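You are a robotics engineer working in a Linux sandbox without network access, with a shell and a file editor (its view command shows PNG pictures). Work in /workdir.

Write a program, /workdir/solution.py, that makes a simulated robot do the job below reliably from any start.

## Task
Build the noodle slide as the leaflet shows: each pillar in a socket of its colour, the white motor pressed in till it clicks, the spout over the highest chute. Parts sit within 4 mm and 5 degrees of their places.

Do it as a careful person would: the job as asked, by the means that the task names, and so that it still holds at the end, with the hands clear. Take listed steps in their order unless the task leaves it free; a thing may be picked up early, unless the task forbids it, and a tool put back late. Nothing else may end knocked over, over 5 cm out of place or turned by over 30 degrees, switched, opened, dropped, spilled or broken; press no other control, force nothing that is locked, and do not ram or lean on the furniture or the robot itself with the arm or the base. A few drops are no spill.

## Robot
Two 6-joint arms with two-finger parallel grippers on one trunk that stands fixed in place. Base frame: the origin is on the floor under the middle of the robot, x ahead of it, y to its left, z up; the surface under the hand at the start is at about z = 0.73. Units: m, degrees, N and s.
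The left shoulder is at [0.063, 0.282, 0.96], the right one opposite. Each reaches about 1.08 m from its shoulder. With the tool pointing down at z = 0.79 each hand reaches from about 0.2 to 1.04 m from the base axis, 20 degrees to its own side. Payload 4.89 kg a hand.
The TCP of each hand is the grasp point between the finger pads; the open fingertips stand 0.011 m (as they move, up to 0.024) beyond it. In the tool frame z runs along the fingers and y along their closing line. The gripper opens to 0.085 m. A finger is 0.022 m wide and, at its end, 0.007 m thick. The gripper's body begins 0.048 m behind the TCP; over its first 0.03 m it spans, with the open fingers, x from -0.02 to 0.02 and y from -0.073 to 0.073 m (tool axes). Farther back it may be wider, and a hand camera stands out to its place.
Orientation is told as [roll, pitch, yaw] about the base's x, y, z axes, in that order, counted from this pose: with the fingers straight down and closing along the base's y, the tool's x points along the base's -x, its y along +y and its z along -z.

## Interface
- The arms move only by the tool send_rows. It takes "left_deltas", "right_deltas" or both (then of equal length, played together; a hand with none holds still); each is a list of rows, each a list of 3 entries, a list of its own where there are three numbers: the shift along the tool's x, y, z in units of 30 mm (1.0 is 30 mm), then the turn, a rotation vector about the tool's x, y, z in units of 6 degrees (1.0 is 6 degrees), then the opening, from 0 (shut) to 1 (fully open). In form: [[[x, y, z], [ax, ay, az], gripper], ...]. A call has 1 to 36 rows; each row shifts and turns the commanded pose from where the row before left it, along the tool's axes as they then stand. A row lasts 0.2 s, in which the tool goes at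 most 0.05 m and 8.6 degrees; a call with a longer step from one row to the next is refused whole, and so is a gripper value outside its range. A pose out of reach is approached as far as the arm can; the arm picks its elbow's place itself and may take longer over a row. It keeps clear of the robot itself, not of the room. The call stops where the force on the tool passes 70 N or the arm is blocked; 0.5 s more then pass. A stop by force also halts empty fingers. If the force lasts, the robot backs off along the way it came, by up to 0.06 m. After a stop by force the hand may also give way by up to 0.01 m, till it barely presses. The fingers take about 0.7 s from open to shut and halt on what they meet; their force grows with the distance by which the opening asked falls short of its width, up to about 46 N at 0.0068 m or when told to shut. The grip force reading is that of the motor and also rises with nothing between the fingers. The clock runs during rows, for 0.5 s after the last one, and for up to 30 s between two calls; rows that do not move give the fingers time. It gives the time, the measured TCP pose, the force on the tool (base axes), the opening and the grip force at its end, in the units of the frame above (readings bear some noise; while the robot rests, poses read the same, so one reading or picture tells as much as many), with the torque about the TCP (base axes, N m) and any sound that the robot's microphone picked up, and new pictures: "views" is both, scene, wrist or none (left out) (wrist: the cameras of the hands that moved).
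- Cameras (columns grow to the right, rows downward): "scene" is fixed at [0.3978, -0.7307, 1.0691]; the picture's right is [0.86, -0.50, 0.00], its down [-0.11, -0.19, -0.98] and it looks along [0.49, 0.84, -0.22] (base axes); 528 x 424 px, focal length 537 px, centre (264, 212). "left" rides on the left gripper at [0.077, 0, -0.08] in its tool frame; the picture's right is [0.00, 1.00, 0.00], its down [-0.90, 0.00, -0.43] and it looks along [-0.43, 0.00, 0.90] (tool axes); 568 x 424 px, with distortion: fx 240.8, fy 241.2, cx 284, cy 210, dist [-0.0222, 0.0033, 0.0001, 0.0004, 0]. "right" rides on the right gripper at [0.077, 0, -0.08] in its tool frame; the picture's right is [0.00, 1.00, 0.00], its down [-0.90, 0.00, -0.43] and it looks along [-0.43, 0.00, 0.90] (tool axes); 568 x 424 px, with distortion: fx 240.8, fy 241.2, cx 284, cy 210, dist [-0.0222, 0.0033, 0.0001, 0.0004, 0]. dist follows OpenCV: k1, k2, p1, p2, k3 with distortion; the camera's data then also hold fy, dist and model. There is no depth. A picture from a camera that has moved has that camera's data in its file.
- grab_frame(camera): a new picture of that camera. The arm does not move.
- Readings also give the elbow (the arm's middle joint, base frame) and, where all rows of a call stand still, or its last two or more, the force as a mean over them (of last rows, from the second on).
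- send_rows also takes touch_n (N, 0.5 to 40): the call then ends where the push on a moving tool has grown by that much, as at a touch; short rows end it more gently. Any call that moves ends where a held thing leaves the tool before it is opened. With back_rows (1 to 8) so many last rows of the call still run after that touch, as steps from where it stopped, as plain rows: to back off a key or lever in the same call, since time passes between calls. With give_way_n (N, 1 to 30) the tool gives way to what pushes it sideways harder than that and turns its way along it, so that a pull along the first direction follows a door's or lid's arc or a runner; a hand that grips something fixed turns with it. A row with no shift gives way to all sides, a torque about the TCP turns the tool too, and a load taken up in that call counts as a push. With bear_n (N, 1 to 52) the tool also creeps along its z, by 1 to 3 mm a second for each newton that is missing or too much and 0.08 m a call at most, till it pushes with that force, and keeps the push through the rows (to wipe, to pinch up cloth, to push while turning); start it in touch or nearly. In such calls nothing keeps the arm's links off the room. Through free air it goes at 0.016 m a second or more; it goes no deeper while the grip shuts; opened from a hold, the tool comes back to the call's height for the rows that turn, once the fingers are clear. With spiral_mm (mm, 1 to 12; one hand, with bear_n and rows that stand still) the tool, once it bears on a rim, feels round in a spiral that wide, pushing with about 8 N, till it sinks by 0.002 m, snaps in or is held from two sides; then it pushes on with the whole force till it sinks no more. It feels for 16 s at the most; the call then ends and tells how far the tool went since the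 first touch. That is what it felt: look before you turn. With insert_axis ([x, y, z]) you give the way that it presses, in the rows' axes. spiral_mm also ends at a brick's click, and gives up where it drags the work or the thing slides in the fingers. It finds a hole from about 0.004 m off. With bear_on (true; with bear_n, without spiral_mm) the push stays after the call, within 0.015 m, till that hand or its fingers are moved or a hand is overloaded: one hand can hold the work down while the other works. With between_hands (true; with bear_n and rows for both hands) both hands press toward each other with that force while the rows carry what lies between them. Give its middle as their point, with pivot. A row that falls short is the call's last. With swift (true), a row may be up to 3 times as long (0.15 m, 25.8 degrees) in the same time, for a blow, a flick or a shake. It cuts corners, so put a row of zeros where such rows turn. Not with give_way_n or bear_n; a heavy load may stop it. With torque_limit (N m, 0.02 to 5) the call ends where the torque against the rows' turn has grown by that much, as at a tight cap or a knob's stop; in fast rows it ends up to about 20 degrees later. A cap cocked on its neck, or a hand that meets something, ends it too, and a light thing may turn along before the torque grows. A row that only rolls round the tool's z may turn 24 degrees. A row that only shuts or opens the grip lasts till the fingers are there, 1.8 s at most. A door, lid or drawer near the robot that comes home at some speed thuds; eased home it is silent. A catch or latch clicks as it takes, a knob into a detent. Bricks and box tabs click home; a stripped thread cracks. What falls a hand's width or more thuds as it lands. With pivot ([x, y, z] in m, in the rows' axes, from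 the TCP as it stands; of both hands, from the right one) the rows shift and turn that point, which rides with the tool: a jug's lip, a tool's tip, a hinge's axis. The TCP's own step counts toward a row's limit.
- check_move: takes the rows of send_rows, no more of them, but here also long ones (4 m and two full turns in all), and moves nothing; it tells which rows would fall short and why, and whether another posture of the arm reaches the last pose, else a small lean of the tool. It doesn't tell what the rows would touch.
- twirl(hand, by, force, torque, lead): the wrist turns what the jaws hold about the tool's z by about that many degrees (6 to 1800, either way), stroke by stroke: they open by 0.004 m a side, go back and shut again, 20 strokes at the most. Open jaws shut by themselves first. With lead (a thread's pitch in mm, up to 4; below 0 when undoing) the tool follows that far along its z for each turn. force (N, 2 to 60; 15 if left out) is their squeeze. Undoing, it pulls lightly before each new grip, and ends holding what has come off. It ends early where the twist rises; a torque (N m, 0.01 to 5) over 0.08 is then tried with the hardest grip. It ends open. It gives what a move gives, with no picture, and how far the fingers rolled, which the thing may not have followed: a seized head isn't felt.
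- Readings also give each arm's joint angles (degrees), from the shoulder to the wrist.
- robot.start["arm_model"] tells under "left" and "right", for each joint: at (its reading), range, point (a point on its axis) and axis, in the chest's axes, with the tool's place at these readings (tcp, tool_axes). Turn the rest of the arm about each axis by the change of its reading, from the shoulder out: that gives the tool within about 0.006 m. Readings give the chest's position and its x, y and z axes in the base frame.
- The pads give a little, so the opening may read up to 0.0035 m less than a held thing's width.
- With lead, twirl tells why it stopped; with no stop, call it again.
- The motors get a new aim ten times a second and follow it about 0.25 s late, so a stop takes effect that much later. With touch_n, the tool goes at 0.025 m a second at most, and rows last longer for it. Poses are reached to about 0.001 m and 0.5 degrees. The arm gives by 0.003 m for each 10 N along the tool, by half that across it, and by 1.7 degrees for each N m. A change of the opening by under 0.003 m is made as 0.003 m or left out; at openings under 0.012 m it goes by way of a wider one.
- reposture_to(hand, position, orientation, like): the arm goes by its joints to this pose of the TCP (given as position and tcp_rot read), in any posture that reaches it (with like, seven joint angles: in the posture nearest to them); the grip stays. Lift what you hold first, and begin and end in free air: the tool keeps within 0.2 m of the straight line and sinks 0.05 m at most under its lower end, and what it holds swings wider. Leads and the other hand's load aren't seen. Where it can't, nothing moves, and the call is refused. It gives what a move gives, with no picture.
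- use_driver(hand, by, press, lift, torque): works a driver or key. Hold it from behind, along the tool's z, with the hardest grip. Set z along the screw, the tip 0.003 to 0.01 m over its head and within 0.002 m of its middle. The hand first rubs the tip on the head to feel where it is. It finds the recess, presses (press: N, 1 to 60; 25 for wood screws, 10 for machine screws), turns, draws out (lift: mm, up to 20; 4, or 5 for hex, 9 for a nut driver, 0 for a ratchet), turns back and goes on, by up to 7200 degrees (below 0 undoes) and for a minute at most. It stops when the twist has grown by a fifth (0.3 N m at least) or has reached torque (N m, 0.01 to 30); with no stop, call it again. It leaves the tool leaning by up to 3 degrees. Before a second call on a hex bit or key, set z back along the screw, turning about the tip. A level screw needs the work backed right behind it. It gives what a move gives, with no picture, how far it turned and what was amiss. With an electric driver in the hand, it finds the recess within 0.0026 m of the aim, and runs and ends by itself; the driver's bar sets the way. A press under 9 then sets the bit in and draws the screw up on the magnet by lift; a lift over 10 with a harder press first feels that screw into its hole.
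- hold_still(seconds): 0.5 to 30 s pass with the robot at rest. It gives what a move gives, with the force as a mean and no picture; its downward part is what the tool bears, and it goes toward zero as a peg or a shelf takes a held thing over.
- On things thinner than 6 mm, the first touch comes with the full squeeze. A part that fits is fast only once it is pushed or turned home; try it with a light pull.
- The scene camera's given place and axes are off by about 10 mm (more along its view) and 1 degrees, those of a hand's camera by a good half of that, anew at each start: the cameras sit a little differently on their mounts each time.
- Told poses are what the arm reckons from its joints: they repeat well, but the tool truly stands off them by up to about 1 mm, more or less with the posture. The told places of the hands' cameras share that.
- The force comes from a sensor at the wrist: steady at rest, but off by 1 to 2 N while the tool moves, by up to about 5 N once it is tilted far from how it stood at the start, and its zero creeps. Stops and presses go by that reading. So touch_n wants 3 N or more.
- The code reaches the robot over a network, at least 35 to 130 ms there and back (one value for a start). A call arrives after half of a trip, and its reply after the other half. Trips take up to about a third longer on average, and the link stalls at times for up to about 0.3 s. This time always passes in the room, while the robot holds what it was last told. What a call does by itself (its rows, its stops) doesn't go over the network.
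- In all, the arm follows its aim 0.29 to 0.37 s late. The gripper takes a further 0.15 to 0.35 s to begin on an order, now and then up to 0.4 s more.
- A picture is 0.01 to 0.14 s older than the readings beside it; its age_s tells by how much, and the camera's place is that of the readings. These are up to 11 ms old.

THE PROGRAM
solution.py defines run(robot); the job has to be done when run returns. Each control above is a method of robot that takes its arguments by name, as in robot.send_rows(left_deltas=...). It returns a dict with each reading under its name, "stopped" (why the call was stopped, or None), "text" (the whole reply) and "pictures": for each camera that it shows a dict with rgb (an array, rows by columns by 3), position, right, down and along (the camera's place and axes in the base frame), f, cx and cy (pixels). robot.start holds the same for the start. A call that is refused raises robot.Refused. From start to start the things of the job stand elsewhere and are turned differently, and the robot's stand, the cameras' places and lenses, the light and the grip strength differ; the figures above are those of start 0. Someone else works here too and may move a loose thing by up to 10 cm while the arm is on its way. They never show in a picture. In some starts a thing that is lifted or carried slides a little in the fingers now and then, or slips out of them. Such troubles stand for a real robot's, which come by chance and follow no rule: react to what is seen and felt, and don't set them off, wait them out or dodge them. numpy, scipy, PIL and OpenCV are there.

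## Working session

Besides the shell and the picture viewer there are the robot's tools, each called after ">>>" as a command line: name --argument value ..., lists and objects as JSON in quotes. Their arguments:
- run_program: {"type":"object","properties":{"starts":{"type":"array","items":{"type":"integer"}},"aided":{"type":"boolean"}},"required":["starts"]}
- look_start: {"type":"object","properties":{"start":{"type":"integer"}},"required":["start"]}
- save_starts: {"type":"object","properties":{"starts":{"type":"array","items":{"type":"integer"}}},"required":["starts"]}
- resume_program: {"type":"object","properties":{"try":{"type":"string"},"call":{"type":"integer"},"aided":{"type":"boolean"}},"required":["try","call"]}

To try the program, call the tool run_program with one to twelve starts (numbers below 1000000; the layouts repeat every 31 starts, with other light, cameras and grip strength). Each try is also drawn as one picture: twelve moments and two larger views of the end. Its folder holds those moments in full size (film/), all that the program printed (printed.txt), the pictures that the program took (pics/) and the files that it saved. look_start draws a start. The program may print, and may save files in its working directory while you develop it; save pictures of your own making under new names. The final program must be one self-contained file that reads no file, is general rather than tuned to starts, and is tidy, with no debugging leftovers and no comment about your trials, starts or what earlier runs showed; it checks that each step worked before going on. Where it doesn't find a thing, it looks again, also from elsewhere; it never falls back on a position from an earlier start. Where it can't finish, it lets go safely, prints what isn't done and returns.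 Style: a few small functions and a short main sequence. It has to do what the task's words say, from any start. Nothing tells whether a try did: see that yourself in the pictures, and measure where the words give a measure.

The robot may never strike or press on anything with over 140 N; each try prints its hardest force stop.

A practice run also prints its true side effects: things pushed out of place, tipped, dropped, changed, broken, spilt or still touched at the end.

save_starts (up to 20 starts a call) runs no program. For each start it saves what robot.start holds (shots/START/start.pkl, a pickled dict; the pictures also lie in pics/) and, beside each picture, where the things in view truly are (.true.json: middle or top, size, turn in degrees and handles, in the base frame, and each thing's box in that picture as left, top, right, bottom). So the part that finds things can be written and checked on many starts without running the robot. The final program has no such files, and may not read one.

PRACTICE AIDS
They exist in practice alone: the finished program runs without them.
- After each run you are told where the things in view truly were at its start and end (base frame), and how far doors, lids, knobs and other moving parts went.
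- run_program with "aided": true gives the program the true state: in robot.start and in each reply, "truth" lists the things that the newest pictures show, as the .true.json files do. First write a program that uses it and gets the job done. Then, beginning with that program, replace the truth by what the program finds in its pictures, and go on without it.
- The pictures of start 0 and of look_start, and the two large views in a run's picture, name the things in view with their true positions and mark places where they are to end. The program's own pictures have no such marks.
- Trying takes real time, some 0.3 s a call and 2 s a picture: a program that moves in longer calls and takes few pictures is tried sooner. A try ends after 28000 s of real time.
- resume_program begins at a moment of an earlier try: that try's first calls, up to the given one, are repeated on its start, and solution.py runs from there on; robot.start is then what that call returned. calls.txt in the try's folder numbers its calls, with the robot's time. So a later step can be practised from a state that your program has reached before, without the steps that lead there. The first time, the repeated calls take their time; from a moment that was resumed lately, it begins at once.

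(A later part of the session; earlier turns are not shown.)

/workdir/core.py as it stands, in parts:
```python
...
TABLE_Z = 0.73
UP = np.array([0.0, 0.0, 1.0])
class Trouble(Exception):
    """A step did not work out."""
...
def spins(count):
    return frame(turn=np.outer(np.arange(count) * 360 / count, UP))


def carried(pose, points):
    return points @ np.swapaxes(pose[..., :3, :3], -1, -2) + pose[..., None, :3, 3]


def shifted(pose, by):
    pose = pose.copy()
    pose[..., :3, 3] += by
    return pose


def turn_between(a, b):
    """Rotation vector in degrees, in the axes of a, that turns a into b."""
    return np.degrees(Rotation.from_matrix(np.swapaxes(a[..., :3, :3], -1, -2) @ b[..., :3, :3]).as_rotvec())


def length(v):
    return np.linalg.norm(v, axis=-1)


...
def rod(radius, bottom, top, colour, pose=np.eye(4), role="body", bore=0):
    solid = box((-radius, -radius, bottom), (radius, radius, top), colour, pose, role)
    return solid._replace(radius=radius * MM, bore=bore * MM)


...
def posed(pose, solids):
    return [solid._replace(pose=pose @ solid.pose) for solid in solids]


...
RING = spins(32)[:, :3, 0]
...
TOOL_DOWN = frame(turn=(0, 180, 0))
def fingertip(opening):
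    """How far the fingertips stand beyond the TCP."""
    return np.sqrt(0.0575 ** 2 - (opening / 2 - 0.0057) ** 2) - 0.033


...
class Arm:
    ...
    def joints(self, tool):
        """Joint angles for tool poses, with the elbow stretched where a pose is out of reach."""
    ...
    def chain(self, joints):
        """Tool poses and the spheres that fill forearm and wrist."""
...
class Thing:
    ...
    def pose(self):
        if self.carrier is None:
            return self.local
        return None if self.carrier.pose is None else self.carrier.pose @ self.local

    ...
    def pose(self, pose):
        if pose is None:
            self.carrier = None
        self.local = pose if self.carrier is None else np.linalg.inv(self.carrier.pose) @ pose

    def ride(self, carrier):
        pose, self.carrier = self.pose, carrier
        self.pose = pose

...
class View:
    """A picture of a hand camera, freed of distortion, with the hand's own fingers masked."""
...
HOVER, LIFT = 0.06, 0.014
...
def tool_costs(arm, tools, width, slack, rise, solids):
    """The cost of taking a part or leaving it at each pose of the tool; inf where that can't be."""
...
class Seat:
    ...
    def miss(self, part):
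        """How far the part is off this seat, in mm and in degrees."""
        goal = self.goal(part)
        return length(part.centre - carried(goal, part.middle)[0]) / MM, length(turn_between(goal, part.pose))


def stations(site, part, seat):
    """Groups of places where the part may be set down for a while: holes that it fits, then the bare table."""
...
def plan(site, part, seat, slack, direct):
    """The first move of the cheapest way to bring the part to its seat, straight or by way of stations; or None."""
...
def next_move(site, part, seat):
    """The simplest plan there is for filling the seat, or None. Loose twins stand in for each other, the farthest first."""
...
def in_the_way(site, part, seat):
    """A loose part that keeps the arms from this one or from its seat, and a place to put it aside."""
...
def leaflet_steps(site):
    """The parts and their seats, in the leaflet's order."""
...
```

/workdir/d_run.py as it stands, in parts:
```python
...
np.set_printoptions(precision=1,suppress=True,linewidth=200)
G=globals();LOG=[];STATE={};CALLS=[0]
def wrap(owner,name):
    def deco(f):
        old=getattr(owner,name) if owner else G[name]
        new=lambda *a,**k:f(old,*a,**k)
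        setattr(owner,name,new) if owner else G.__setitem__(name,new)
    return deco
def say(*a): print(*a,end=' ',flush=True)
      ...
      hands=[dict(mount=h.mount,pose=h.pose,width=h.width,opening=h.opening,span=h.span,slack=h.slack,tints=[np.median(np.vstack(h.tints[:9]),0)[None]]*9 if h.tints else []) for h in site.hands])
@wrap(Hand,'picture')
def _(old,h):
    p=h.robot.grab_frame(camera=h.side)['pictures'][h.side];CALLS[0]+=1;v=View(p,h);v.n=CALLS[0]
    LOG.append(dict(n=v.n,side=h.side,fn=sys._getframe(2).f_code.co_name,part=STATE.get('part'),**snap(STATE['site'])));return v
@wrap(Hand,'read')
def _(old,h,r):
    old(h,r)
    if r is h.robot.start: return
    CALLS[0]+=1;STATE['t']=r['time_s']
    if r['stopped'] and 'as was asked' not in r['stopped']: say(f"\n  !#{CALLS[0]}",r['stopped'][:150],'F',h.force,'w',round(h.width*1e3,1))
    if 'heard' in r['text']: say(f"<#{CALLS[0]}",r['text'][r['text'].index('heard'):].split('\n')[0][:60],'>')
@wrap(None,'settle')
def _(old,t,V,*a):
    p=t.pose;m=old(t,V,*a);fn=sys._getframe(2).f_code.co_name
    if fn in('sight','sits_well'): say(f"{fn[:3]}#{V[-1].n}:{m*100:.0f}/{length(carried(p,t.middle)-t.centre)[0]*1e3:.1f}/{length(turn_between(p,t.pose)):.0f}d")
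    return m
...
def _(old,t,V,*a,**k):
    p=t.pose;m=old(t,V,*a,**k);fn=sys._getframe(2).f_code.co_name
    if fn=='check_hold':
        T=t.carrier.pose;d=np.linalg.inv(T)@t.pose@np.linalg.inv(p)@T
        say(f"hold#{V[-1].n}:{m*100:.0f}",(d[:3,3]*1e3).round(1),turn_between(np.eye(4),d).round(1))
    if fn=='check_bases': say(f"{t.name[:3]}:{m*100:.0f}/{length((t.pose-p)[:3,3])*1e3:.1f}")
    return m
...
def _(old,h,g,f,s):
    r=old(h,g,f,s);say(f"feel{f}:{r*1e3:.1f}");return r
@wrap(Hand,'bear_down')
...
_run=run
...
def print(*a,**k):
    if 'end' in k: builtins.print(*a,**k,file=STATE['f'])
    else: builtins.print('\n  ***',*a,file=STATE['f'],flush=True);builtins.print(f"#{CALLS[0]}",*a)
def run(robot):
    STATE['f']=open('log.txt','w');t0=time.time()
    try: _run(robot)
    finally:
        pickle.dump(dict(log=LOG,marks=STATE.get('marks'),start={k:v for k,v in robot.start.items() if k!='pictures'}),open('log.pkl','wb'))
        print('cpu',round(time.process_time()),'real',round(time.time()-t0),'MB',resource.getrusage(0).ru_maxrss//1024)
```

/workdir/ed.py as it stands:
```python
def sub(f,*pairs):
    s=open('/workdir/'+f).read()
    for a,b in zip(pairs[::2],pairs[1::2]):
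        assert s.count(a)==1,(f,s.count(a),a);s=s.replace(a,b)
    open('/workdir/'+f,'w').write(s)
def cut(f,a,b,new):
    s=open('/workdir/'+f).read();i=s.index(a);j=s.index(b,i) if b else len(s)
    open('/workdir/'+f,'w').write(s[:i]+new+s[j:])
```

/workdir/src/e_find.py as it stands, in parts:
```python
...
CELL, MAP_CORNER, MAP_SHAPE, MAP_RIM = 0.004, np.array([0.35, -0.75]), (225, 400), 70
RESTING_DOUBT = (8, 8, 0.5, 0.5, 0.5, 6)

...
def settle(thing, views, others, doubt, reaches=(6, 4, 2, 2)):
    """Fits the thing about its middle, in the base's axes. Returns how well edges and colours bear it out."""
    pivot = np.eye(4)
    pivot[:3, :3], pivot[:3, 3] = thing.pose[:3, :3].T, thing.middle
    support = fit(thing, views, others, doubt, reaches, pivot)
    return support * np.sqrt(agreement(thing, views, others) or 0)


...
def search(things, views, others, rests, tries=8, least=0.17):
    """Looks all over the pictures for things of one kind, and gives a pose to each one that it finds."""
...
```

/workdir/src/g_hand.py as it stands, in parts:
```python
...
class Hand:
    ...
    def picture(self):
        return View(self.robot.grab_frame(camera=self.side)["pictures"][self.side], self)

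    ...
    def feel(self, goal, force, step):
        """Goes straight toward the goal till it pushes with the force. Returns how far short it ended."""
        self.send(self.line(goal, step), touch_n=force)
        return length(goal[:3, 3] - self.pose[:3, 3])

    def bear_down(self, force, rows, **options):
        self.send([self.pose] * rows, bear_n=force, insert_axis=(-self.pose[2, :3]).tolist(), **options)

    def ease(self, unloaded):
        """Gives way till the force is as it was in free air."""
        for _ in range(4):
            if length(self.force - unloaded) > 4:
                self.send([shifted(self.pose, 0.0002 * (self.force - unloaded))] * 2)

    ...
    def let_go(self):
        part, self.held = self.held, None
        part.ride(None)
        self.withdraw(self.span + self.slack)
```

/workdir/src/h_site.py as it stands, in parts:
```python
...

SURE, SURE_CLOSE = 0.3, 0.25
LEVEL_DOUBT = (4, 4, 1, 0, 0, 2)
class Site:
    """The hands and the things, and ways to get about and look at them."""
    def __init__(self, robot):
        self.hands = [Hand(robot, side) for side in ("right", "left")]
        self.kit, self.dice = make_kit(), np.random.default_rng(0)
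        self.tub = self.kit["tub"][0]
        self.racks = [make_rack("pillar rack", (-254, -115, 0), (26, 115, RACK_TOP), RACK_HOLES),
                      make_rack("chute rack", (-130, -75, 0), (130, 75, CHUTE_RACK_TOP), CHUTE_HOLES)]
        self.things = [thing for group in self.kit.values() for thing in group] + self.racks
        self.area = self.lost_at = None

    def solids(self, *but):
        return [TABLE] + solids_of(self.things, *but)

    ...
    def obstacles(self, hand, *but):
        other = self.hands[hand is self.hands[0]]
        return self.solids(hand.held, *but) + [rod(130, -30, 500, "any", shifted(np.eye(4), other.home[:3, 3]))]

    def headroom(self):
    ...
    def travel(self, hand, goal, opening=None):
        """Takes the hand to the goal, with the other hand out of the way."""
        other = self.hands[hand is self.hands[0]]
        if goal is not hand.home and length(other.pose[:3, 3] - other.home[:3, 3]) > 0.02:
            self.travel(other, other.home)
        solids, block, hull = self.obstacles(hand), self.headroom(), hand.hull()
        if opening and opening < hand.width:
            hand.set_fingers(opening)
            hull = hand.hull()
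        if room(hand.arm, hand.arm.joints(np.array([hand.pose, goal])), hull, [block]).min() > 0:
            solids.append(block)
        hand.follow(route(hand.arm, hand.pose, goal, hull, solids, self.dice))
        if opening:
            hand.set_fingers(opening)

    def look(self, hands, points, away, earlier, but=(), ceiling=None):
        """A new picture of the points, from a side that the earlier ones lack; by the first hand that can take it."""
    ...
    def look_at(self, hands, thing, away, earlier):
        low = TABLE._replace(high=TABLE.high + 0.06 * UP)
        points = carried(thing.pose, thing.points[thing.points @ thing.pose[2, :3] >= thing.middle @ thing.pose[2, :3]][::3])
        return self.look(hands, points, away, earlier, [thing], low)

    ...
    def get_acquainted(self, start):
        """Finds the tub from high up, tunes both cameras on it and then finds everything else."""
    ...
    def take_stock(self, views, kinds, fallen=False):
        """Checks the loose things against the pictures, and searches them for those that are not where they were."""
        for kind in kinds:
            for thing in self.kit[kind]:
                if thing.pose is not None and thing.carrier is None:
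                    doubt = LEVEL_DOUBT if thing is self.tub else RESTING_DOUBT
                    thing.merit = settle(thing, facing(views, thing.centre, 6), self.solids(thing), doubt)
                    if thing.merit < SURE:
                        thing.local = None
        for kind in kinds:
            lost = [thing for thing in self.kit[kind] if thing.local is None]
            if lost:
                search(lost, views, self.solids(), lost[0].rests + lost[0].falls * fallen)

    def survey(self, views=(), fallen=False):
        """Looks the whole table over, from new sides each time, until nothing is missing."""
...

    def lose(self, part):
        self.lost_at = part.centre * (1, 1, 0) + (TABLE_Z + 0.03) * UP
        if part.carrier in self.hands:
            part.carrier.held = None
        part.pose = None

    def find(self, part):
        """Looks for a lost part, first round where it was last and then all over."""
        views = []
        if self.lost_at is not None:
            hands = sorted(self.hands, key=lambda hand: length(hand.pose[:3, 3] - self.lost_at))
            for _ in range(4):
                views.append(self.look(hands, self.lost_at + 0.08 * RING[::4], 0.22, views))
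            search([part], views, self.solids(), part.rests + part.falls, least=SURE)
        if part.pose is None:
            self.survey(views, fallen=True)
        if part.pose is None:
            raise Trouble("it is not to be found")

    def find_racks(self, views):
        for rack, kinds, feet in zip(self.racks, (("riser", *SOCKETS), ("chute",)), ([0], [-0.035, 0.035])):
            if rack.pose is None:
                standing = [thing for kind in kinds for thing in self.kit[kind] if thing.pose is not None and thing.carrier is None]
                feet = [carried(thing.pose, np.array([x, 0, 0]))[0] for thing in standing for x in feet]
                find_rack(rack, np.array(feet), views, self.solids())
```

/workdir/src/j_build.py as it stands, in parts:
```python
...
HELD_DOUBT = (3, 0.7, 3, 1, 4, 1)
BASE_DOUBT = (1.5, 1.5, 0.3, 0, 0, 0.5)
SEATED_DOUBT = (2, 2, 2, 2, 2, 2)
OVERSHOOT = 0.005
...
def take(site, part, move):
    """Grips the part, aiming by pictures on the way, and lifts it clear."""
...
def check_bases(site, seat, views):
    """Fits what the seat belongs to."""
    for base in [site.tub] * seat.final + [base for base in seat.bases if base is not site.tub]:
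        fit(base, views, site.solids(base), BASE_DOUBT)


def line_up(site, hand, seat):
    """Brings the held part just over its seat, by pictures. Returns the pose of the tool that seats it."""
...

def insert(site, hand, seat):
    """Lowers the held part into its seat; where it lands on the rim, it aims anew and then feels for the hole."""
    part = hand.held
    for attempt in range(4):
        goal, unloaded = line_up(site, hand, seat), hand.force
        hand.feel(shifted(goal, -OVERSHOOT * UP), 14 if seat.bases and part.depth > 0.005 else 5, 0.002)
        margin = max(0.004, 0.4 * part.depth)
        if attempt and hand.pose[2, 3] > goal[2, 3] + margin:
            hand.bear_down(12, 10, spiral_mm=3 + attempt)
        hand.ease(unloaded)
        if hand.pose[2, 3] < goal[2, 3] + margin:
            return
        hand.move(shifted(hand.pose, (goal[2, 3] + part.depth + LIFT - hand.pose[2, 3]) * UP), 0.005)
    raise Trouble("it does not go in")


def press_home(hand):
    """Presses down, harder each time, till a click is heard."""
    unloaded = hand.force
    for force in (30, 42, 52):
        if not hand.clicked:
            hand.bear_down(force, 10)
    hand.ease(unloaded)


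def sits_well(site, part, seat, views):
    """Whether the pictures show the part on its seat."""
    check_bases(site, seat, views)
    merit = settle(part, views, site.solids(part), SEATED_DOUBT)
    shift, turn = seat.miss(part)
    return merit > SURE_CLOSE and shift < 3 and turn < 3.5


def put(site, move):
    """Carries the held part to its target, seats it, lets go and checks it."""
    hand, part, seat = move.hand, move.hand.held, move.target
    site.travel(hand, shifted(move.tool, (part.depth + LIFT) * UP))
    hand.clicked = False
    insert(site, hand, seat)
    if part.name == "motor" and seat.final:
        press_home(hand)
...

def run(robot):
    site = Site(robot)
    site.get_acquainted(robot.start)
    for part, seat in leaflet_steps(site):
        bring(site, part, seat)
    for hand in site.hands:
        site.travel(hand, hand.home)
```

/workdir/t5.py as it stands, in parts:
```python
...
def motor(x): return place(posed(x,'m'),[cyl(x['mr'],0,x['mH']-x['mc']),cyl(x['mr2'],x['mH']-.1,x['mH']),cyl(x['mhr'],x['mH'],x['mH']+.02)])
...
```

```bash
cd /workdir && python - <<'E'
from ed import *
cut('src/j_build.py','def insert(site, hand, seat):',None,'''def insert(site, hand, seat):
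    """Lowers the held part into its seat, feeling for the hole if it lands on the rim and pushing on if it sticks."""
    part = hand.held
    snug = seat.bases and part.depth > 0.005
    for attempt in range(3):
        goal, unloaded = line_up(site, hand, seat), hand.force
        hand.feel(shifted(goal, -OVERSHOOT * UP), 14 if snug else 5, 0.002)
        if snug and hand.above(goal) > 0.75 * part.depth:
            hand.bear_down(12, 10, spiral_mm=3 + attempt)
        for force in (20, 28):
            if snug and 0.002 < hand.above(goal) < 0.75 * part.depth:
                hand.ease(unloaded)
                hand.feel(shifted(hand.pose, -(hand.above(goal) + OVERSHOOT) * UP), force, 0.001)
        seated = hand.above(goal) < 0.004
        hand.ease(unloaded)
        if seated:
            return
        hand.move(shifted(hand.pose, (part.depth + LIFT - hand.above(goal)) * UP), 0.005)
    raise Trouble("it does not go in")


def check_seated(site, hand, part, seat):
    """Makes sure, from several sides if need be, that the part sits on its seat."""
    views = [hand.picture()]
    while True:
        check_bases(site, seat, views)
        part.pose = seat.goal(part)
        seen = settle(part, views, site.solids(part), SEATED_DOUBT) > SURE_SEATED
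        shift, turn = seat.miss(part)
        if seen and shift < 4 and turn < 4:
            return
        if len(views) == 3:
            if not seen:
                site.lose(part)
            raise Trouble("it does not sit right")
        views.append(site.look_at([hand] + site.hands, part, 0.15, views))


def put(site, move):
    """Carries the held part to its target, seats it, lets go and checks it."""
    hand, part, seat = move.hand, move.hand.held, move.target
    site.travel(hand, shifted(move.tool, (part.depth + LIFT) * UP))
    insert(site, hand, seat)
    hand.let_go()
    check_seated(site, hand, part, seat)
    if seat.final:
        part.pose = seat.goal(part)
        part.ride(site.tub)


def bring(site, part, seat):
    """Gets the part onto the seat, whatever it takes."""
    troubles = []
    while len(troubles) < 8:
        try:
            if part.pose is None:
                site.find(part)
            move = next_move(site, part, seat)
            if move is None:
                bring(site, *in_the_way(site, part, seat))
            elif part.carrier is not move.hand:
                take(site, part, move)
            else:
                put(site, move)
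                if move.target is seat:
                    return
        except Trouble as trouble:
            troubles.append(trouble)
            print(f"{part.name}: {trouble}; trying again")
    raise Trouble(f"the {part.name} could not be placed")


def press_home(site, motor):
    """Presses on the motor with shut fingers, harder each time, till it has clicked."""
    tools = shifted(spins(12) @ TOOL_DOWN, carried(motor.pose, 0.05 * UP)[0] + (fingertip(0) + LIFT) * UP)
    costs = np.array([tool_costs(hand.arm, tools, 0, 0, 0, site.obstacles(hand))
                      + length(hand.arm.joints(tools) - hand.arm.joints(hand.pose)) for hand in site.hands])
    side, turn = np.unravel_index(costs.argmin(), costs.shape)
    hand, tool = site.hands[side], tools[turn]
    for force in (30, 42, 52, 52):
        if motor.clicked:
            break
        if force == 30:
            site.travel(hand, tool, 0)
            hand.clicked, unloaded = False, hand.force
            hand.feel(shifted(tool, -(LIFT + OVERSHOOT) * UP), 10, 0.002)
        hand.bear_down(force, 12)
        motor.clicked = hand.clicked


def run(robot):
    site = Site(robot)
    steps = leaflet_steps(site)
    try:
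        site.get_acquainted(robot.start)
        while steps:
            part, seat = steps[0]
            bring(site, part, seat)
            if part.name == "motor":
                press_home(site, part)
            steps.pop(0)
    except Trouble as trouble:
        print(f"Stopped, as {trouble}. Not built in: {', '.join(part.name for part, _ in steps)}.")
    stand_down(site)
''')
cut('src/j_build.py','def press_home(site, motor):','def run(robot)','''def press_home(site, motor):
    """Presses on the motor with shut fingers, harder each time, till it has clicked."""
    if site.clicked():
        return
    tools = shifted(spins(12) @ TOOL_DOWN, carried(motor.pose, 0.05 * UP)[0] + (fingertip(0) + LIFT) * UP)
    costs = np.array([tool_costs(hand.arm, tools, 0, 0, 0, site.obstacles(hand))
                      + length(hand.arm.joints(tools) - hand.arm.joints(hand.pose)) for hand in site.hands])
    side, turn = np.unravel_index(costs.argmin(), costs.shape)
    hand, tool = site.hands[side], tools[turn]
    site.travel(hand, tool, 0.0)
    unloaded = hand.force
    hand.feel(shifted(tool, -(LIFT + OVERSHOOT) * UP), 10, 0.002)
    for force in (30, 42, 52, 52):
        if not site.clicked():
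            hand.bear_down(force, 12)
    hand.ease(unloaded)
    hand.move(shifted(tool, HOVER * UP))
    if not site.clicked():
        raise Trouble("the motor did not click")


def stand_down(site):
    """Sets down what a hand may still hold, and takes both hands clear of the table."""
    for hand in sorted(site.hands, key=lambda hand: hand.held is None):
        try:
            if hand.held:
                places = itertools.chain.from_iterable(stations(site, hand.held, None))
                move = next(filter(None, (plan(site, hand.held, place, hand.slack, True) for place in places)), None)
                if move:
                    site.travel(hand, shifted(move.tool, (hand.held.depth + LIFT) * UP))
                hand.feel(shifted(hand.pose, (TABLE_Z - hand.pose[2, 3]) * UP), 6, 0.004)
                hand.let_go()
            site.travel(hand, hand.home)
        except Trouble as trouble:
            print(f"The {hand.side} hand is not clear: {trouble}.")


''')
sub('src/j_build.py','BASE_DOUBT = (1.5, 1.5, 0.3, 0, 0, 0.5)','BASE_DOUBT = (1.5, 1.5, 0, 0, 0, 0.4)','SEATED_DOUBT = (2, 2, 2, 2, 2, 2)','SEATED_DOUBT = (2, 2, 2, 1.5, 1.5, 1.5)')
sub('src/g_hand.py','''    def bear_down(''','''    def above(self, goal):
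        return self.pose[2, 3] - goal[2, 3]

    def bear_down(''')
sub('src/h_site.py','SURE, SURE_CLOSE = 0.3, 0.25','SURE, SURE_CLOSE, SURE_SEATED = 0.3, 0.25, 0.2',
'self.area = self.lost_at = None','self.area, self.ghosts = None, {}',
'''        return self.solids(hand.held, *but) + [rod(130, -30, 500, "any", shifted(np.eye(4), other.home[:3, 3]))]
''','''        ghosts = [solid for thing, pose in self.ghosts.items() if thing.pose is None and pose[2, 3] > TABLE_Z for solid in posed(pose, thing.shape)]
        return self.solids(hand.held, *but) + ghosts + [rod(130, -30, 500, "any", shifted(np.eye(4), other.home[:3, 3]))]

    def clicked(self):
        return any(hand.clicked for hand in self.hands)
''',
'if opening and opening < hand.width:','if opening is not None and opening < hand.width:','        if opening:\n','        if opening is not None:\n',
'if thing.merit < SURE:','if thing.merit < SURE and thing is not self.tub:')
cut('src/h_site.py','    def lose(self, part):','    def find_racks','''    def lose(self, part):
        """Gives up the part's pose. Where it stood, the arms go on keeping clear of it till it is found."""
        self.ghosts[part] = part.pose
        if part.carrier in self.hands:
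            self.ghosts[part] = shifted(part.pose, (TABLE_Z - 0.001 - part.pose[2, 3]) * UP)
            part.carrier.held = None
        part.pose = None

    def find(self, part):
        """Looks for a lost part, first round where it was last and then all over."""
        views = []
        if part in self.ghosts:
            place = carried(self.ghosts[part], part.middle)[0]
            hands = sorted(self.hands, key=lambda hand: length(hand.pose[:3, 3] - place))
            for _ in range(4):
                views.append(self.look(hands, place + 0.08 * RING[::4], 0.22, views))
            part.pose = self.ghosts[part]
            if settle(part, views, self.solids(part), (4, 4, 4, 3, 3, 3)) < SURE:
                part.pose = None
                search([part], views, self.solids(), part.rests + part.falls, least=SURE)
        if part.pose is None:
            self.survey(views, fallen=True)
        if part.pose is None:
            raise Trouble("it is not to be found")

''')
sub('src/e_find.py','RESTING_DOUBT = (8, 8, 0.5, 0.5, 0.5, 6)','RESTING_DOUBT = (8, 8, 1, 0.5, 0.5, 6)')
sub('d_run.py','''    p=h.robot.grab_frame(camera=h.side)['pictures'][h.side];CALLS[0]+=1;v=View(p,h);v.n=CALLS[0]
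    LOG.append(dict(n=v.n,''','''    r=h.robot.grab_frame(camera=h.side);p=r['pictures'][h.side];CALLS[0]+=1;v=View(p,h);v.n=CALLS[0];compare(r.get('truth') or [])
    LOG.append(dict(n=v.n,truth=r.get('truth'),''',
'''@wrap(Hand,'picture')''','''TOLD=set()
def compare(truth):
    site=STATE['site']
    if site.area is None: return
    for t in truth:
        kind=next((k for k in('tub','chute','riser','basket','red','yellow','white','blue','black','motor','spout','dish') if k in t['name']),None)
        c=np.array(t['centre']);D=[(length(x.centre-c),x) for x in site.kit.get(kind,[]) if x.pose is not None]
        d,x=min(D,key=lambda q:q[0]) if D else (1,None)
        key=(kind,*(c*100).round())
        if d>.005 and key not in TOLD: TOLD.add(key);say(f"\\n  TRUTH#{CALLS[0]} {kind}",c*1e3,f"tilt{t['tilt']} off",'-' if x is None else (x.centre-c)*1e3)
@wrap(Hand,'picture')''',
"if fn in('sight','sits_well')","if fn in('sight','check_seated')","{fn[:3]}#","{fn[-3:]}#",
"    CALLS[0]+=1;STATE['t']=r['time_s']\n","    CALLS[0]+=1;STATE['t']=r['time_s']\n    if r['time_s']>2000 or STATE.get('bad',0)>7: raise Enough\n",
"G=globals()","class Enough(Exception): pass\nG=globals()",
"    else: builtins.print('\\n  ***'","    else: STATE['bad']=STATE.get('bad',0)+1;builtins.print('\\n  ***'",
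"    try: _run(robot)\n","    try: _run(robot)\n    except Enough: print('enough')\n",
"""        say(f"hold#{V[-1].n}:{m*100:.0f}",(d[:3,3]*1e3).round(1),turn_between(np.eye(4),d).round(1))""","""        say(f"hold#{V[-1].n}:{m*100:.0f}/{length(d[:3,3])*1e3:.1f}/{turn_between(np.eye(4),d)[1]:.1f}d")""",
"if fn=='check_bases': say","if fn=='check_bases' and m>0: say",
"""say(f"feel{f}:{r*1e3:.1f}")""","""say(f"f{f}:{r*1e3:.1f}")""")
E
python build.py d_run.py; python -c "import solution"
```

```text
1623 lines
```

>>> run_program --starts '[0,11,14,15,2,6]' --aided true

```text
start 0: the program ran to its end; ended at 1067 s after 532 calls; force stops 0; side effects: slide yellow0 is still touched; picture: runs/014_start0/film.png
truly, at the start (base frame, m): noodle slide tub middle [0.783, 0.184, 0.748], turned 6.0 degrees; blue-banded pillar middle [0.874, -0.065, 0.83], turned -90.0 degrees; blue-banded pillar middle [0.874, -0.245, 0.83], turned -90.0 degrees; bamboo chute middle [0.72, 0.461, 0.768], turned -91.0 degrees; white-banded pillar middle [0.798, -0.065, 0.807], turned -90.0 degrees; white-banded pillar middle [0.874, -0.185, 0.807], turned -90.0 degrees; bamboo chute middle [0.79, 0.46, 0.768], turned -91.0 degrees; yellow-banded pillar middle [0.722, -0.125, 0.783], turned -90.0 degrees; yellow-banded pillar middle [0.722, -0.245, 0.783], turned -90.0 degrees; bamboo chute middle [0.86, 0.459, 0.768], turned -91.0 degrees; red-banded pillar middle [0.99, -0.203, 0.755], turned 65.0 degrees; red-banded pillar middle [0.98, -0.268, 0.755], turned 67.0 degrees; bamboo chute middle [0.93, 0.459, 0.768], turned -91.0 degrees; riser pipe middle [0.798, -0.125, 0.798], turned -90.0 degrees; riser pipe middle [0.798, -0.245, 0.798], turned -90.0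 degrees; noodle basket middle [0.638, 0.556, 0.75], turned 35.0 degrees
truly, at the end (base frame, m): noodle slide tub middle [0.783, 0.181, 0.748], turned 7.0 degrees; blue-banded pillar middle [0.874, -0.065, 0.83], turned -90.0 degrees; blue-banded pillar middle [0.874, -0.245, 0.83], turned -90.0 degrees; bamboo chute middle [0.72, 0.461, 0.768], turned -91.0 degrees; white-banded pillar middle [0.798, -0.065, 0.807], turned -90.0 degrees; white-banded pillar middle [0.874, -0.185, 0.807], turned -90.0 degrees; bamboo chute middle [0.79, 0.46, 0.768], turned -91.0 degrees; yellow-banded pillar middle [0.723, -0.185, 0.816], turned 137.0 degrees; yellow-banded pillar middle [0.783, 0.096, 0.791], turned -82.0 degrees; bamboo chute middle [0.86, 0.459, 0.768], turned -91.0 degrees; red-banded pillar middle [0.732, 0.144, 0.767], turned 45.0 degrees; red-banded pillar middle [0.723, 0.214, 0.767], turned 118.0 degrees; bamboo chute middle [0.73, 0.16, 0.809], turned 98.0 degrees; riser pipe middle [0.798, -0.125, 0.798], turned -90.0 degrees; riser pipe middle [0.798, -0.245, 0.798], turned -90.0 degrees; noodle basket middle [0.718, 0.266, 0.762], turned -48.0 degrees
#255 yellow pillar: it does not go in; trying again
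#295 yellow pillar: it does not go in; trying again
#341 yellow pillar: it does not go in; trying again
#378 yellow pillar: it does not go in; trying again
#411 yellow pillar: it does not go in; trying again
#448 yellow pillar: it does not go in; trying again
#491 yellow pillar: it does not go in; trying again
#531 yellow pillar: it does not go in; trying again
#531 Stopped, as the yellow pillar could not be placed. Not built in: yellow pillar, chute, white pillar, white pillar, chute, blue pillar, blue pillar, chute, riser, riser, spout, black pillar, dish.
#532 enough
#532 cpu 34 real 2033 MB 226

start 11: the program ran to its end; ended at 304 s after 175 calls; force stops 0; side effects: slide sieve is still touched; picture: runs/014_start11/film.png
truly, at the start (base frame, m): noodle slide tub middle [0.71, 0.075, 0.748], turned -90.0 degrees; blue-banded pillar middle [0.832, -0.143, 0.83], turned -87.0 degrees; blue-banded pillar middle [0.842, -0.323, 0.83], turned -87.0 degrees; bamboo chute middle [0.667, 0.372, 0.768], turned -77.0 degrees; white-banded pillar middle [0.756, -0.147, 0.807], turned -87.0 degrees; white-banded pillar middle [0.839, -0.263, 0.807], turned -87.0 degrees; bamboo chute middle [0.735, 0.388, 0.768], turned -77.0 degrees; yellow-banded pillar middle [0.684, -0.211, 0.783], turned -87.0 degrees; yellow-banded pillar middle [0.69, -0.331, 0.783], turned -87.0 degrees; bamboo chute middle [0.804, 0.403, 0.768], turned -77.0 degrees; red-banded pillar middle [0.581, -0.415, 0.755], turned 165.0 degrees; red-banded pillar middle [0.662, -0.4, 0.755], turned -158.0 degrees; bamboo chute middle [0.872, 0.419, 0.768], turned -77.0 degrees; riser pipe middle [0.76, -0.207, 0.798], turned -87.0 degrees; riser pipe middle [0.766,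 -0.327, 0.798], turned -87.0 degrees; noodle basket middle [0.561, 0.299, 0.75], turned -83.0 degrees
truly, at the end (base frame, m): noodle slide tub middle [0.71, 0.075, 0.748], turned -90.0 degrees; blue-banded pillar middle [0.832, -0.143, 0.83], turned -87.0 degrees; blue-banded pillar middle [0.842, -0.323, 0.83], turned -87.0 degrees; bamboo chute middle [0.667, 0.372, 0.768], turned -77.0 degrees; white-banded pillar middle [0.756, -0.147, 0.807], turned -87.0 degrees; white-banded pillar middle [0.839, -0.263, 0.807], turned -87.0 degrees; bamboo chute middle [0.735, 0.388, 0.768], turned -77.0 degrees; yellow-banded pillar middle [0.684, -0.211, 0.783], turned -87.0 degrees; yellow-banded pillar middle [0.69, -0.331, 0.783], turned -87.0 degrees; bamboo chute middle [0.804, 0.403, 0.768], turned -77.0 degrees; red-banded pillar middle [0.581, -0.415, 0.755], turned 165.0 degrees; red-banded pillar middle [0.662, -0.4, 0.755], turned -158.0 degrees; bamboo chute middle [0.872, 0.419, 0.768], turned -77.0 degrees; riser pipe middle [0.76, -0.207, 0.798], turned -87.0 degrees; riser pipe middle [0.766, -0.327, 0.798], turned -87.0 degrees; noodle basket middle [0.504, 0.309, 0.769], turned -75.0 degrees
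#68 basket: it does not go in; trying again
#84 basket: it does not go in; trying again
#99 basket: it does not go in; trying again
#114 basket: it does not go in; trying again
#129 basket: it does not go in; trying again
#143 basket: it does not go in; trying again
#159 basket: it does not go in; trying again
#174 basket: it does not go in; trying again
#174 Stopped, as the basket could not be placed. Not built in: basket, motor, red pillar, red pillar, chute, yellow pillar, yellow pillar, chute, white pillar, white pillar, chute, blue pillar, blue pillar, chute, riser, riser, spout, black pillar, dish.
#175 enough
#175 cpu 22 real 370 MB 226

start 14: the program ran to its end; ended at 1382 s after 560 calls; force stops 0; side effects: slide blue1 is still touched; picture: runs/014_start14/film.png
truly, at the start (base frame, m): noodle slide tub middle [0.746, 0.061, 0.748], turned -84.0 degrees; blue-banded pillar middle [0.889, -0.154, 0.83], turned -88.0 degrees; blue-banded pillar middle [0.896, -0.334, 0.83], turned -88.0 degrees; bamboo chute middle [0.71, 0.385, 0.768], turned -76.0 degrees; white-banded pillar middle [0.814, -0.157, 0.807], turned -88.0 degrees; white-banded pillar middle [0.894, -0.274, 0.807], turned -88.0 degrees; bamboo chute middle [0.778, 0.401, 0.768], turned -76.0 degrees; yellow-banded pillar middle [0.74, -0.22, 0.783], turned -88.0 degrees; yellow-banded pillar middle [0.744, -0.34, 0.783], turned -88.0 degrees; bamboo chute middle [0.846, 0.418, 0.768], turned -76.0 degrees; red-banded pillar middle [0.836, -0.442, 0.755], turned 160.0 degrees; red-banded pillar middle [0.993, -0.049, 0.755], turned -133.0 degrees; bamboo chute middle [0.914, 0.434, 0.768], turned -76.0 degrees; riser pipe middle [0.816, -0.217, 0.798],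 turned -88.0 degrees; riser pipe middle [0.82, -0.337, 0.798], turned -88.0 degrees; noodle basket middle [0.608, 0.304, 0.75], turned -8.0 degrees
truly, at the end (base frame, m): noodle slide tub middle [0.746, 0.062, 0.748], turned -84.0 degrees; blue-banded pillar middle [0.889, -0.154, 0.83], turned -88.0 degrees; blue-banded pillar middle [0.906, -0.336, 0.861], turned -68.0 degrees; bamboo chute middle [0.71, 0.385, 0.768], turned -76.0 degrees; white-banded pillar middle [0.789, -0.049, 0.814], turned -81.0 degrees; white-banded pillar middle [0.719, -0.057, 0.814], turned -126.0 degrees; bamboo chute middle [0.773, -0.052, 0.903], turned -174.0 degrees; yellow-banded pillar middle [0.669, -0.007, 0.79], turned -66.0 degrees; yellow-banded pillar middle [0.661, 0.062, 0.79], turned 14.0 degrees; bamboo chute middle [0.667, 0.009, 0.856], turned 97.0 degrees; red-banded pillar middle [0.779, 0.121, 0.767], turned -164.0 degrees; red-banded pillar middle [0.711, 0.113, 0.767], turned -139.0 degrees; bamboo chute middle [0.727, 0.114, 0.809], turned 7.0 degrees; riser pipe middle [0.816, -0.217, 0.798], turned -88.0 degrees; riser pipe middle [0.82, -0.337, 0.798], turned -88.0 degrees; noodle basket middle [0.833, 0.127, 0.762], turned 43.0 degrees
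#375 blue pillar: it does not go in; trying again
#401 blue pillar: it does not go in; trying again
#426 blue pillar: it does not go in; trying again
#455 blue pillar: it does not go in; trying again
#479 blue pillar: it does not go in; trying again
#505 blue pillar: it does not go in; trying again
#535 blue pillar: it does not go in; trying again
#559 blue pillar: it does not go in; trying again
#559 Stopped, as the blue pillar could not be placed. Not built in: blue pillar, blue pillar, chute, riser, riser, spout, black pillar, dish.
#560 enough
#560 cpu 39 real 3267 MB 226

start 15: the program ran to its end; ended at 972 s after 350 calls; force stops 0; side effects: slide chute3 is still touched; picture: runs/014_start15/film.png
truly, at the start (base frame, m): noodle slide tub middle [0.67, 0.11, 0.748], turned -90.0 degrees; blue-banded pillar middle [0.774, -0.115, 0.83], turned -90.0 degrees; blue-banded pillar middle [0.774, -0.295, 0.83], turned -90.0 degrees; bamboo chute middle [0.611, 0.438, 0.768], turned -85.0 degrees; white-banded pillar middle [0.698, -0.115, 0.807], turned -90.0 degrees; white-banded pillar middle [0.774, -0.235, 0.807], turned -90.0 degrees; bamboo chute middle [0.681, 0.444, 0.768], turned -85.0 degrees; yellow-banded pillar middle [0.622, -0.175, 0.783], turned -90.0 degrees; yellow-banded pillar middle [0.622, -0.295, 0.783], turned -90.0 degrees; bamboo chute middle [0.751, 0.45, 0.768], turned -85.0 degrees; red-banded pillar middle [0.881, 0.08, 0.755], turned 22.0 degrees; red-banded pillar middle [0.877, -0.226, 0.755], turned 103.0 degrees; bamboo chute middle [0.821, 0.456, 0.768], turned -85.0 degrees; riser pipe middle [0.698, -0.175, 0.798], turned -90.0 degrees; riser pipe middle [0.698, -0.295, 0.798], turned -90.0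 degrees; noodle basket middle [0.52, 0.323, 0.75], turned -126.0 degrees
truly, at the end (base frame, m): noodle slide tub middle [0.67, 0.11, 0.748], turned -90.0 degrees; blue-banded pillar middle [0.774, -0.115, 0.83], turned -90.0 degrees; blue-banded pillar middle [0.774, -0.295, 0.83], turned -90.0 degrees; bamboo chute middle [0.611, 0.438, 0.768], turned -85.0 degrees; white-banded pillar middle [0.698, -0.115, 0.807], turned -90.0 degrees; white-banded pillar middle [0.774, -0.235, 0.807], turned -90.0 degrees; bamboo chute middle [0.681, 0.444, 0.768], turned -85.0 degrees; yellow-banded pillar middle [0.622, -0.175, 0.783], turned -90.0 degrees; yellow-banded pillar middle [0.622, -0.295, 0.783], turned -90.0 degrees; bamboo chute middle [0.751, 0.45, 0.768], turned -85.0 degrees; red-banded pillar middle [0.639, 0.165, 0.767], turned 32.0 degrees; red-banded pillar middle [0.709, 0.165, 0.767], turned 56.0 degrees; bamboo chute middle [0.663, 0.159, 0.823], turned 0.0 degrees; riser pipe middle [0.698, -0.175, 0.798], turned -90.0 degrees; riser pipe middle [0.698, -0.295, 0.798], turned -90.0 degrees; noodle basket middle [0.763, 0.165, 0.762], turned -142.0 degrees
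#173 chute: it does not go in; trying again
#197 chute: it does not go in; trying again
#221 chute: it does not go in; trying again
#245 chute: it does not go in; trying again
#272 chute: it does not go in; trying again
#298 chute: it does not go in; trying again
#324 chute: it does not go in; trying again
#349 chute: it does not go in; trying again
#349 Stopped, as the chute could not be placed. Not built in: chute, yellow pillar, yellow pillar, chute, white pillar, white pillar, chute, blue pillar, blue pillar, chute, riser, riser, spout, black pillar, dish.
#350 enough
#350 cpu 27 real 1575 MB 225

start 2: the program ran to its end; ended at 1456 s after 658 calls; force stops 0; side effects: none; picture: runs/014_start2/film.png
truly, at the start (base frame, m): noodle slide tub middle [0.768, 0.156, 0.748], turned -89.0 degrees; blue-banded pillar middle [0.9, -0.054, 0.83], turned -91.0 degrees; blue-banded pillar middle [0.896, -0.234, 0.83], turned -91.0 degrees; bamboo chute middle [0.63, 0.482, 0.768], turned -81.0 degrees; white-banded pillar middle [0.824, -0.052, 0.807], turned -91.0 degrees; white-banded pillar middle [0.897, -0.174, 0.807], turned -91.0 degrees; bamboo chute middle [0.699, 0.494, 0.768], turned -81.0 degrees; yellow-banded pillar middle [0.747, -0.11, 0.783], turned -91.0 degrees; yellow-banded pillar middle [0.744, -0.23, 0.783], turned -91.0 degrees; bamboo chute middle [0.768, 0.505, 0.768], turned -81.0 degrees; red-banded pillar middle [0.534, -0.054, 0.755], turned 41.0 degrees; red-banded pillar middle [0.857, -0.365, 0.755], turned -130.0 degrees; bamboo chute middle [0.837, 0.516, 0.768], turned -81.0 degrees; riser pipe middle [0.823, -0.112, 0.798], turned -91.0 degrees; riser pipe middle [0.82, -0.232, 0.798], turned -91.0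 degrees; noodle basket middle [0.541, 0.528, 0.75], turned -17.0 degrees
truly, at the end (base frame, m): noodle slide tub middle [0.768, 0.156, 0.748], turned -89.0 degrees; blue-banded pillar middle [0.854, 0.088, 0.837], turned -148.0 degrees; blue-banded pillar middle [0.853, 0.158, 0.837], turned -45.0 degrees; bamboo chute middle [0.853, 0.141, 0.95], turned -88.0 degrees; white-banded pillar middle [0.801, 0.042, 0.814], turned -75.0 degrees; white-banded pillar middle [0.731, 0.04, 0.814], turned -136.0 degrees; bamboo chute middle [0.785, 0.041, 0.903], turned -178.0 degrees; yellow-banded pillar middle [0.683, 0.164, 0.79], turned -14.0 degrees; yellow-banded pillar middle [0.684, 0.094, 0.79], turned -60.0 degrees; bamboo chute middle [0.685, 0.11, 0.856], turned 91.0 degrees; red-banded pillar middle [0.807, 0.212, 0.767], turned 71.0 degrees; red-banded pillar middle [0.736, 0.21, 0.767], turned -98.0 degrees; bamboo chute middle [0.753, 0.211, 0.809], turned 1.0 degrees; riser pipe middle [0.823, -0.112, 0.798], turned -91.0 degrees; riser pipe middle [0.82, -0.232, 0.798], turned -91.0 degrees; noodle basket middle [0.86, 0.212, 0.762], turned -15.0 degrees
#380 chute: it does not sit right; trying again
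#440 chute: it is not to be found; trying again
#452 chute: it is not where it was; trying again
#512 chute: it is not to be found; trying again
#524 chute: it is not where it was; trying again
#584 chute: it is not to be found; trying again
#596 chute: it is not where it was; trying again
#657 chute: it is not to be found; trying again
#657 Stopped, as the chute could not be placed. Not built in: chute, riser, riser, spout, black pillar, dish.
#658 enough
#658 cpu 83 real 1793 MB 347

start 6: the program ran to its end; ended at 1605 s after 816 calls; force stops 0; side effects: slide spout is still touched; picture: runs/014_start6/film.png
truly, at the start (base frame, m): noodle slide tub middle [0.676, 0.037, 0.748], turned -95.0 degrees; blue-banded pillar middle [0.76, -0.195, 0.83], turned -84.0 degrees; blue-banded pillar middle [0.778, -0.374, 0.83], turned -84.0 degrees; bamboo chute middle [0.609, 0.344, 0.768], turned -78.0 degrees; white-banded pillar middle [0.684, -0.202, 0.807], turned -84.0 degrees; white-banded pillar middle [0.772, -0.314, 0.807], turned -84.0 degrees; bamboo chute middle [0.677, 0.359, 0.768], turned -78.0 degrees; yellow-banded pillar middle [0.615, -0.27, 0.783], turned -84.0 degrees; yellow-banded pillar middle [0.627, -0.389, 0.783], turned -84.0 degrees; bamboo chute middle [0.746, 0.373, 0.768], turned -78.0 degrees; red-banded pillar middle [0.47, 0.058, 0.755], turned 11.0 degrees; red-banded pillar middle [0.474, -0.353, 0.755], turned -172.0 degrees; bamboo chute middle [0.814, 0.388, 0.768], turned -78.0 degrees; riser pipe middle [0.691, -0.262, 0.798], turned -84.0 degrees; riser pipe middle [0.703, -0.382, 0.798], turned -84.0 degrees; noodle basket middle [0.518, 0.268, 0.75], turned -100.0 degrees
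truly, at the end (base frame, m): noodle slide tub middle [0.676, 0.037, 0.748], turned -95.0 degrees; blue-banded pillar middle [0.76, 0.031, 0.837], turned -14.0 degrees; blue-banded pillar middle [0.755, -0.039, 0.837], turned 10.0 degrees; bamboo chute middle [0.759, 0.015, 0.95], turned -94.0 degrees; white-banded pillar middle [0.697, -0.08, 0.814], turned -74.0 degrees; white-banded pillar middle [0.626, -0.074, 0.814], turned 166.0 degrees; bamboo chute middle [0.68, -0.078, 0.903], turned 175.0 degrees; yellow-banded pillar middle [0.586, -0.016, 0.79], turned -58.0 degrees; yellow-banded pillar middle [0.592, 0.054, 0.79], turned 15.0 degrees; bamboo chute middle [0.587, 0.0, 0.856], turned 85.0 degrees; red-banded pillar middle [0.72, 0.089, 0.767], turned 21.0 degrees; red-banded pillar middle [0.65, 0.094, 0.767], turned -130.0 degrees; bamboo chute middle [0.667, 0.093, 0.809], turned -4.0 degrees; riser pipe middle [0.77, 0.149, 0.931], turned -104.0 degrees; riser pipe middle [0.77, 0.148, 0.831], turned -103.0 degrees; noodle basket middle [0.773, 0.085, 0.762], turned -119.0 degrees
#492 spout: it does not go in; trying again
#538 spout: it does not go in; trying again
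#587 spout: it does not go in; trying again
#632 spout: it does not go in; trying again
#681 spout: it does not go in; trying again
#728 spout: it does not go in; trying again
#773 spout: it does not go in; trying again
#815 spout: it does not go in; trying again
#815 Stopped, as the spout could not be placed. Not built in: spout, black pillar, dish.
#816 enough
#816 cpu 166 real 2603 MB 225
```

```bash
cd /workdir; for k in 0 11 14 15; do echo "== $k"; grep -n -m1 -B3 '\*\*\*' runs/014_start$k/log.txt | cut -c1-700; grep TRUTH runs/014_start$k/log.txt | cut -c1-90 | head -8; done
```

```text
== 0
15-#207 452s yellow pillar l0/2 [ 721.5 -124.7  783.5]  ght#211:43/1.5/0d f6:1.4 ght#214:43/0.7/0d f30:0.4 hold#219:65/1.0/-0.1d w23.6 
16-    put hold#221:60/0.7/-0.0d tub:54/2.1 f14:10.3 f20:10.2 f28:10.1 
17-  TRUTH#235 yellow [783.  95. 791.] tilt0 off [ 1.  -1.6 -4.7] hold#235:60/0.6/-0.9d tub:54/0.1 f14:10.6 f20:10.6 f28:10.6 hold#246:57/0.1/0.3d tub:54/0.3 f14:10.6 f20:10.5 f28:10.5 
18:  *** yellow pillar: it does not go in; trying again
  TRUTH#235 yellow [783.  95. 791.] tilt0 off [ 1.  -1.6 -4.7] hold#235:60/0.6/-0.9d tub:5
== 11
1-tub54 lea58 bla41 blu46 blu33 whi44 whi45 yel49 yel38 dis42 red41 red40 chu45 chu44 chu43 chu42 ris53 ris44 mot39 bas49 spo50 pil71 chu57 
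2-#41 93s basket l0/2 [561.1 298.9 750.1]  ght#45:48/0.5/0d f6:0.9 ght#48:43/0.6/0d f30:0.5 hold#53:70/0.2/0.1d w57.2 
3-    put hold#55:72/0.1/0.1d tub:41/1.1 f5:10.0 hold#60:72/0.2/-1.0d tub:42/0.0 f5:9.5 hold#64:73/0.4/-1.1d tub:44/0.2 f5:10.3 
4:  *** basket: it does not go in; trying again
== 14
33-  TRUTH#348 blue [837.  10. 862.] tilt4 off [ 1.2 -8.8  2.3] hold#348:46/0.5/0.2d tub:64/0.2 f14:28.5 bear12 [-1.2  0.6 -1.2] F [ 1.9 -1.9  7.8] 
34-  TRUTH#356 blue [834.   9. 868.] tilt3 off [ 0.8 -7.9  0.1] hold#356:50/1.4/0.4d tub:66/0.2 hold#358:45/0.1/0.3d tub:62/0.2 f14:28.5 bear12 [-0.7  0.  -0.3] F [ 1.4 -2.3  8.7] 
35-  TRUTH#367 blue [836.   8. 868.] tilt4 off [ 0.9 -8.   1.2] hold#367:47/0.5/-0.1d tub:60/0.1 f14:28.3 bear12 [ 5.3 -2.7 -0.3] F [-1.   0.5  7.4] 
36:  *** blue pillar: it does not go in; trying again
  TRUTH#105 red [994. -48. 776.] tilt4 off [-1.6  0.2 13.4] hold#105:34/1.4/-0.8d w22.0 
  TRUTH#107 red [710. 111. 789.] tilt6 off [-0.  -0.4 11.6] hold#107:40/1.7/0.6d tub:53/0.
  TRUTH#120 red [715. 115. 788.] tilt0 off [-4.9 -1.8  7.3] hold#120:49/2.6/3.0d tub:51/0.
  TRUTH#123 red [715. 114. 789.] tilt3 off [-4.5 -1.9  5.9] hold#123:48/1.7/0.8d tub:53/0.
  TRUTH#343 blue [ 896. -334.  854.] tilt0 off [ 0.  -0.1 10.5] hold#343:50/3.3/1.0d w23.9
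  TRUTH#345 blue [837.   1. 862.] tilt2 off [-0.2 -1.3  7.2] hold#345:48/5.0/2.5d tub:63/0
  TRUTH#348 blue [837.  10. 862.] tilt4 off [ 1.2 -8.8  2.3] hold#348:46/0.5/0.2d tub:64/0
  TRUTH#356 blue [834.   9. 868.] tilt3 off [ 0.8 -7.9  0.1] hold#356:50/1.4/0.4d tub:66/0
== 15
11-    put hold#149:66/8.2/-2.8d tub:62/1.0 
12-  TRUTH#152 chute [665. 165. 832.] tilt1 off [-6.9  0.1  0. ] hold#152:69/1.8/-0.4d tub:63/0.1 f14:20.4 bear12 [-1.   2.7  0. ] F [ 1.  -1.6  8.5] 
13-  TRUTH#159 chute [667. 168. 835.] tilt0 off [-9.  -0.3  1.1] hold#159:69/0.1/-0.2d tub:64/0.4 f14:20.4 bear12 [-1.3  0.   0.1] F [ 3.9 -0.2  7.7] hold#167:70/0.2/-0.4d tub:64/0.3 f14:20.4 bear12 [-2.6 -5.  -0.1] F [2.9 0.2 7.1] 
14:  *** chute: it does not go in; trying again
  TRUTH#152 chute [665. 165. 832.] tilt1 off [-6.9  0.1  0. ] hold#152:69/1.8/-0.4d tub:63
  TRUTH#159 chute [667. 168. 835.] tilt0 off [-9.  -0.3  1.1] hold#159:69/0.1/-0.2d tub:64
  TRUTH#175 chute [667. 165. 837.] tilt0 off [-9.1 -0.2  0.7] hold#175:70/0.3/-0.5d tub:64
  TRUTH#215 chute [665. 165. 835.] tilt1 off [-8.4  0.1  1.2] hold#215:68/0.1/-0.2d tub:63
  TRUTH#238 chute [665. 167. 835.] tilt0 off [-8.3 -0.8  0.9] hold#238:67/0.0/-0.4d tub:61
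```

```bash
cd /workdir && echo == 2; grep -m1 -B3 '\*\*\*' runs/014_start2/log.txt | cut -c1-500; echo == 6; grep -m1 -B8 '\*\*\*' runs/014_start6/log.txt | cut -c1-800; grep -h -A1 "s motor" runs/014_start*/log.txt | grep put | cut -c1-400
```

```text
== 2
#344 719s chute l15/14 [629.4 482.  768.2]  ght#348:31/2.7/0d f6:0.3 ght#352:28/0.4/0d f30:0.9 hold#357:58/1.1/0.2d w42.0 
    put hold#359:57/0.3/0.2d tub:53/0.2 f14:7.5 f20:7.4 f28:7.4 
  TRUTH#375 chute [853. 141. 950.] tilt0 off [5.6 0.  1.2] tub:51/0.8 ted#375:20/4.7/1d miss4.7/0.6 tub:55/0.6 blu:43/1.4 blu:54/3.5 ted#378:15/2.8/1d miss2.8/1.2 tub:56/0.0 blu:44/0.1 blu:51/0.6 ted#380:15/1.5/1d miss1.5/1.2 
  *** chute: it does not sit right; trying again
== 6
#366 719s riser r30/31 [ 702.6 -381.5  797.1]  ght#370:55/1.3/0d f6:0.7 ght#373:56/0.2/0d f30:0.4 hold#378:59/1.1/-0.1d w28.1 
    put hold#380:52/0.7/0.2d tub:52/1.3 mot:43/0.5 f14:6.7 tub:53/0.3 mot:46/1.2 ted#388:47/1.4/1d miss1.4/1.0 
#388 763s riser l15/16 [ 689.9 -262.1  796.8]  ght#392:43/2.5/0d f6:0.8 ght#396:43/0.2/0d f30:0.7 hold#401:62/1.5/-0.2d w27.6 
    put hold#403:59/1.2/-0.3d tub:70/1.6 ris:52/1.1 f14:7.9 f20:7.9 f28:7.8 tub:68/0.4 ris:50/0.9 ted#417:50/2.7/0d miss2.7/0.5 
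#417 824s spout r8/8 [ 697.  -455.9  738.9] STATION ght#421:55/0.5/0d f6:0.5 ght#424:53/0.1/0d f30:1.2 hold#427:66/0.7/-0.2d w58.0 
    put hold#430:62/0.5/0.3d f5:3.6 ted#435:53/1.9/1d miss1.9/0.6 
#435 888s spout l40/50 [473.5 295.6 738.8] STATION ght#438:53/1.5/0d f6:1.0 ght#442:56/0.2/0d f30:0.5 hold#446:59/0.8/-0.9d w27.6 
    put hold#448:58/0.4/0.1d bla:57/2.6 f14:10.2 f20:9.8 f28:9.8 hold#463:58/0.3/0.3d bla:57/0.2 f14:10.1 f20:9.6 f28:9.7 hold#478:58/0.1/0.1d bla:55/0.2 f14:10.0 f20:9.7 f28:9.7 
  *** spout: it does not go in; trying again
    put hold#74:52/0.1/0.0d tub:49/0.6 f14:6.8 tub:56/3.1 ted#81:41/1.0/1d miss1.0/1.2 f10:4.8 <#85 heard: snap > bear30 [-0.1 -0.4 -1.4] F [-7.1  1.3 29. ] 
    put hold#75:48/1.5/1.2d tub:55/0.6 f14:4.1 tub:63/0.6 ted#84:53/0.4/1d miss0.4/0.5 f10:5.4 <#88 heard: snap > bear30 [ 0.1  0.2 -1.1] F [-6.1  3.8 30.1] 
    put hold#73:46/0.7/0.4d tub:61/0.8 f14:6.7 tub:68/0.0 ted#82:50/2.0/1d miss2.0/0.6 f10:7.6 <#86 heard: snap > bear30 [-0.2  0.1 -1.3] F [-6.8  1.8 28.4] 
    put hold#75:47/0.3/-0.3d tub:50/1.0 f14:6.5 tub:56/0.2 ted#85:44/1.6/1d miss1.6/0.8 f10:6.0 <#89 heard: snap > bear30 [-0.3  0.2 -1.1] F [-8.3  0.8 28.7] 
    put hold#76:49/0.3/0.1d tub:53/0.6 f14:8.4 <#80 heard: snap > f20:7.3 f28:7.3 tub:63/0.5 ted#91:45/2.1/0d miss2.1/0.4 
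```

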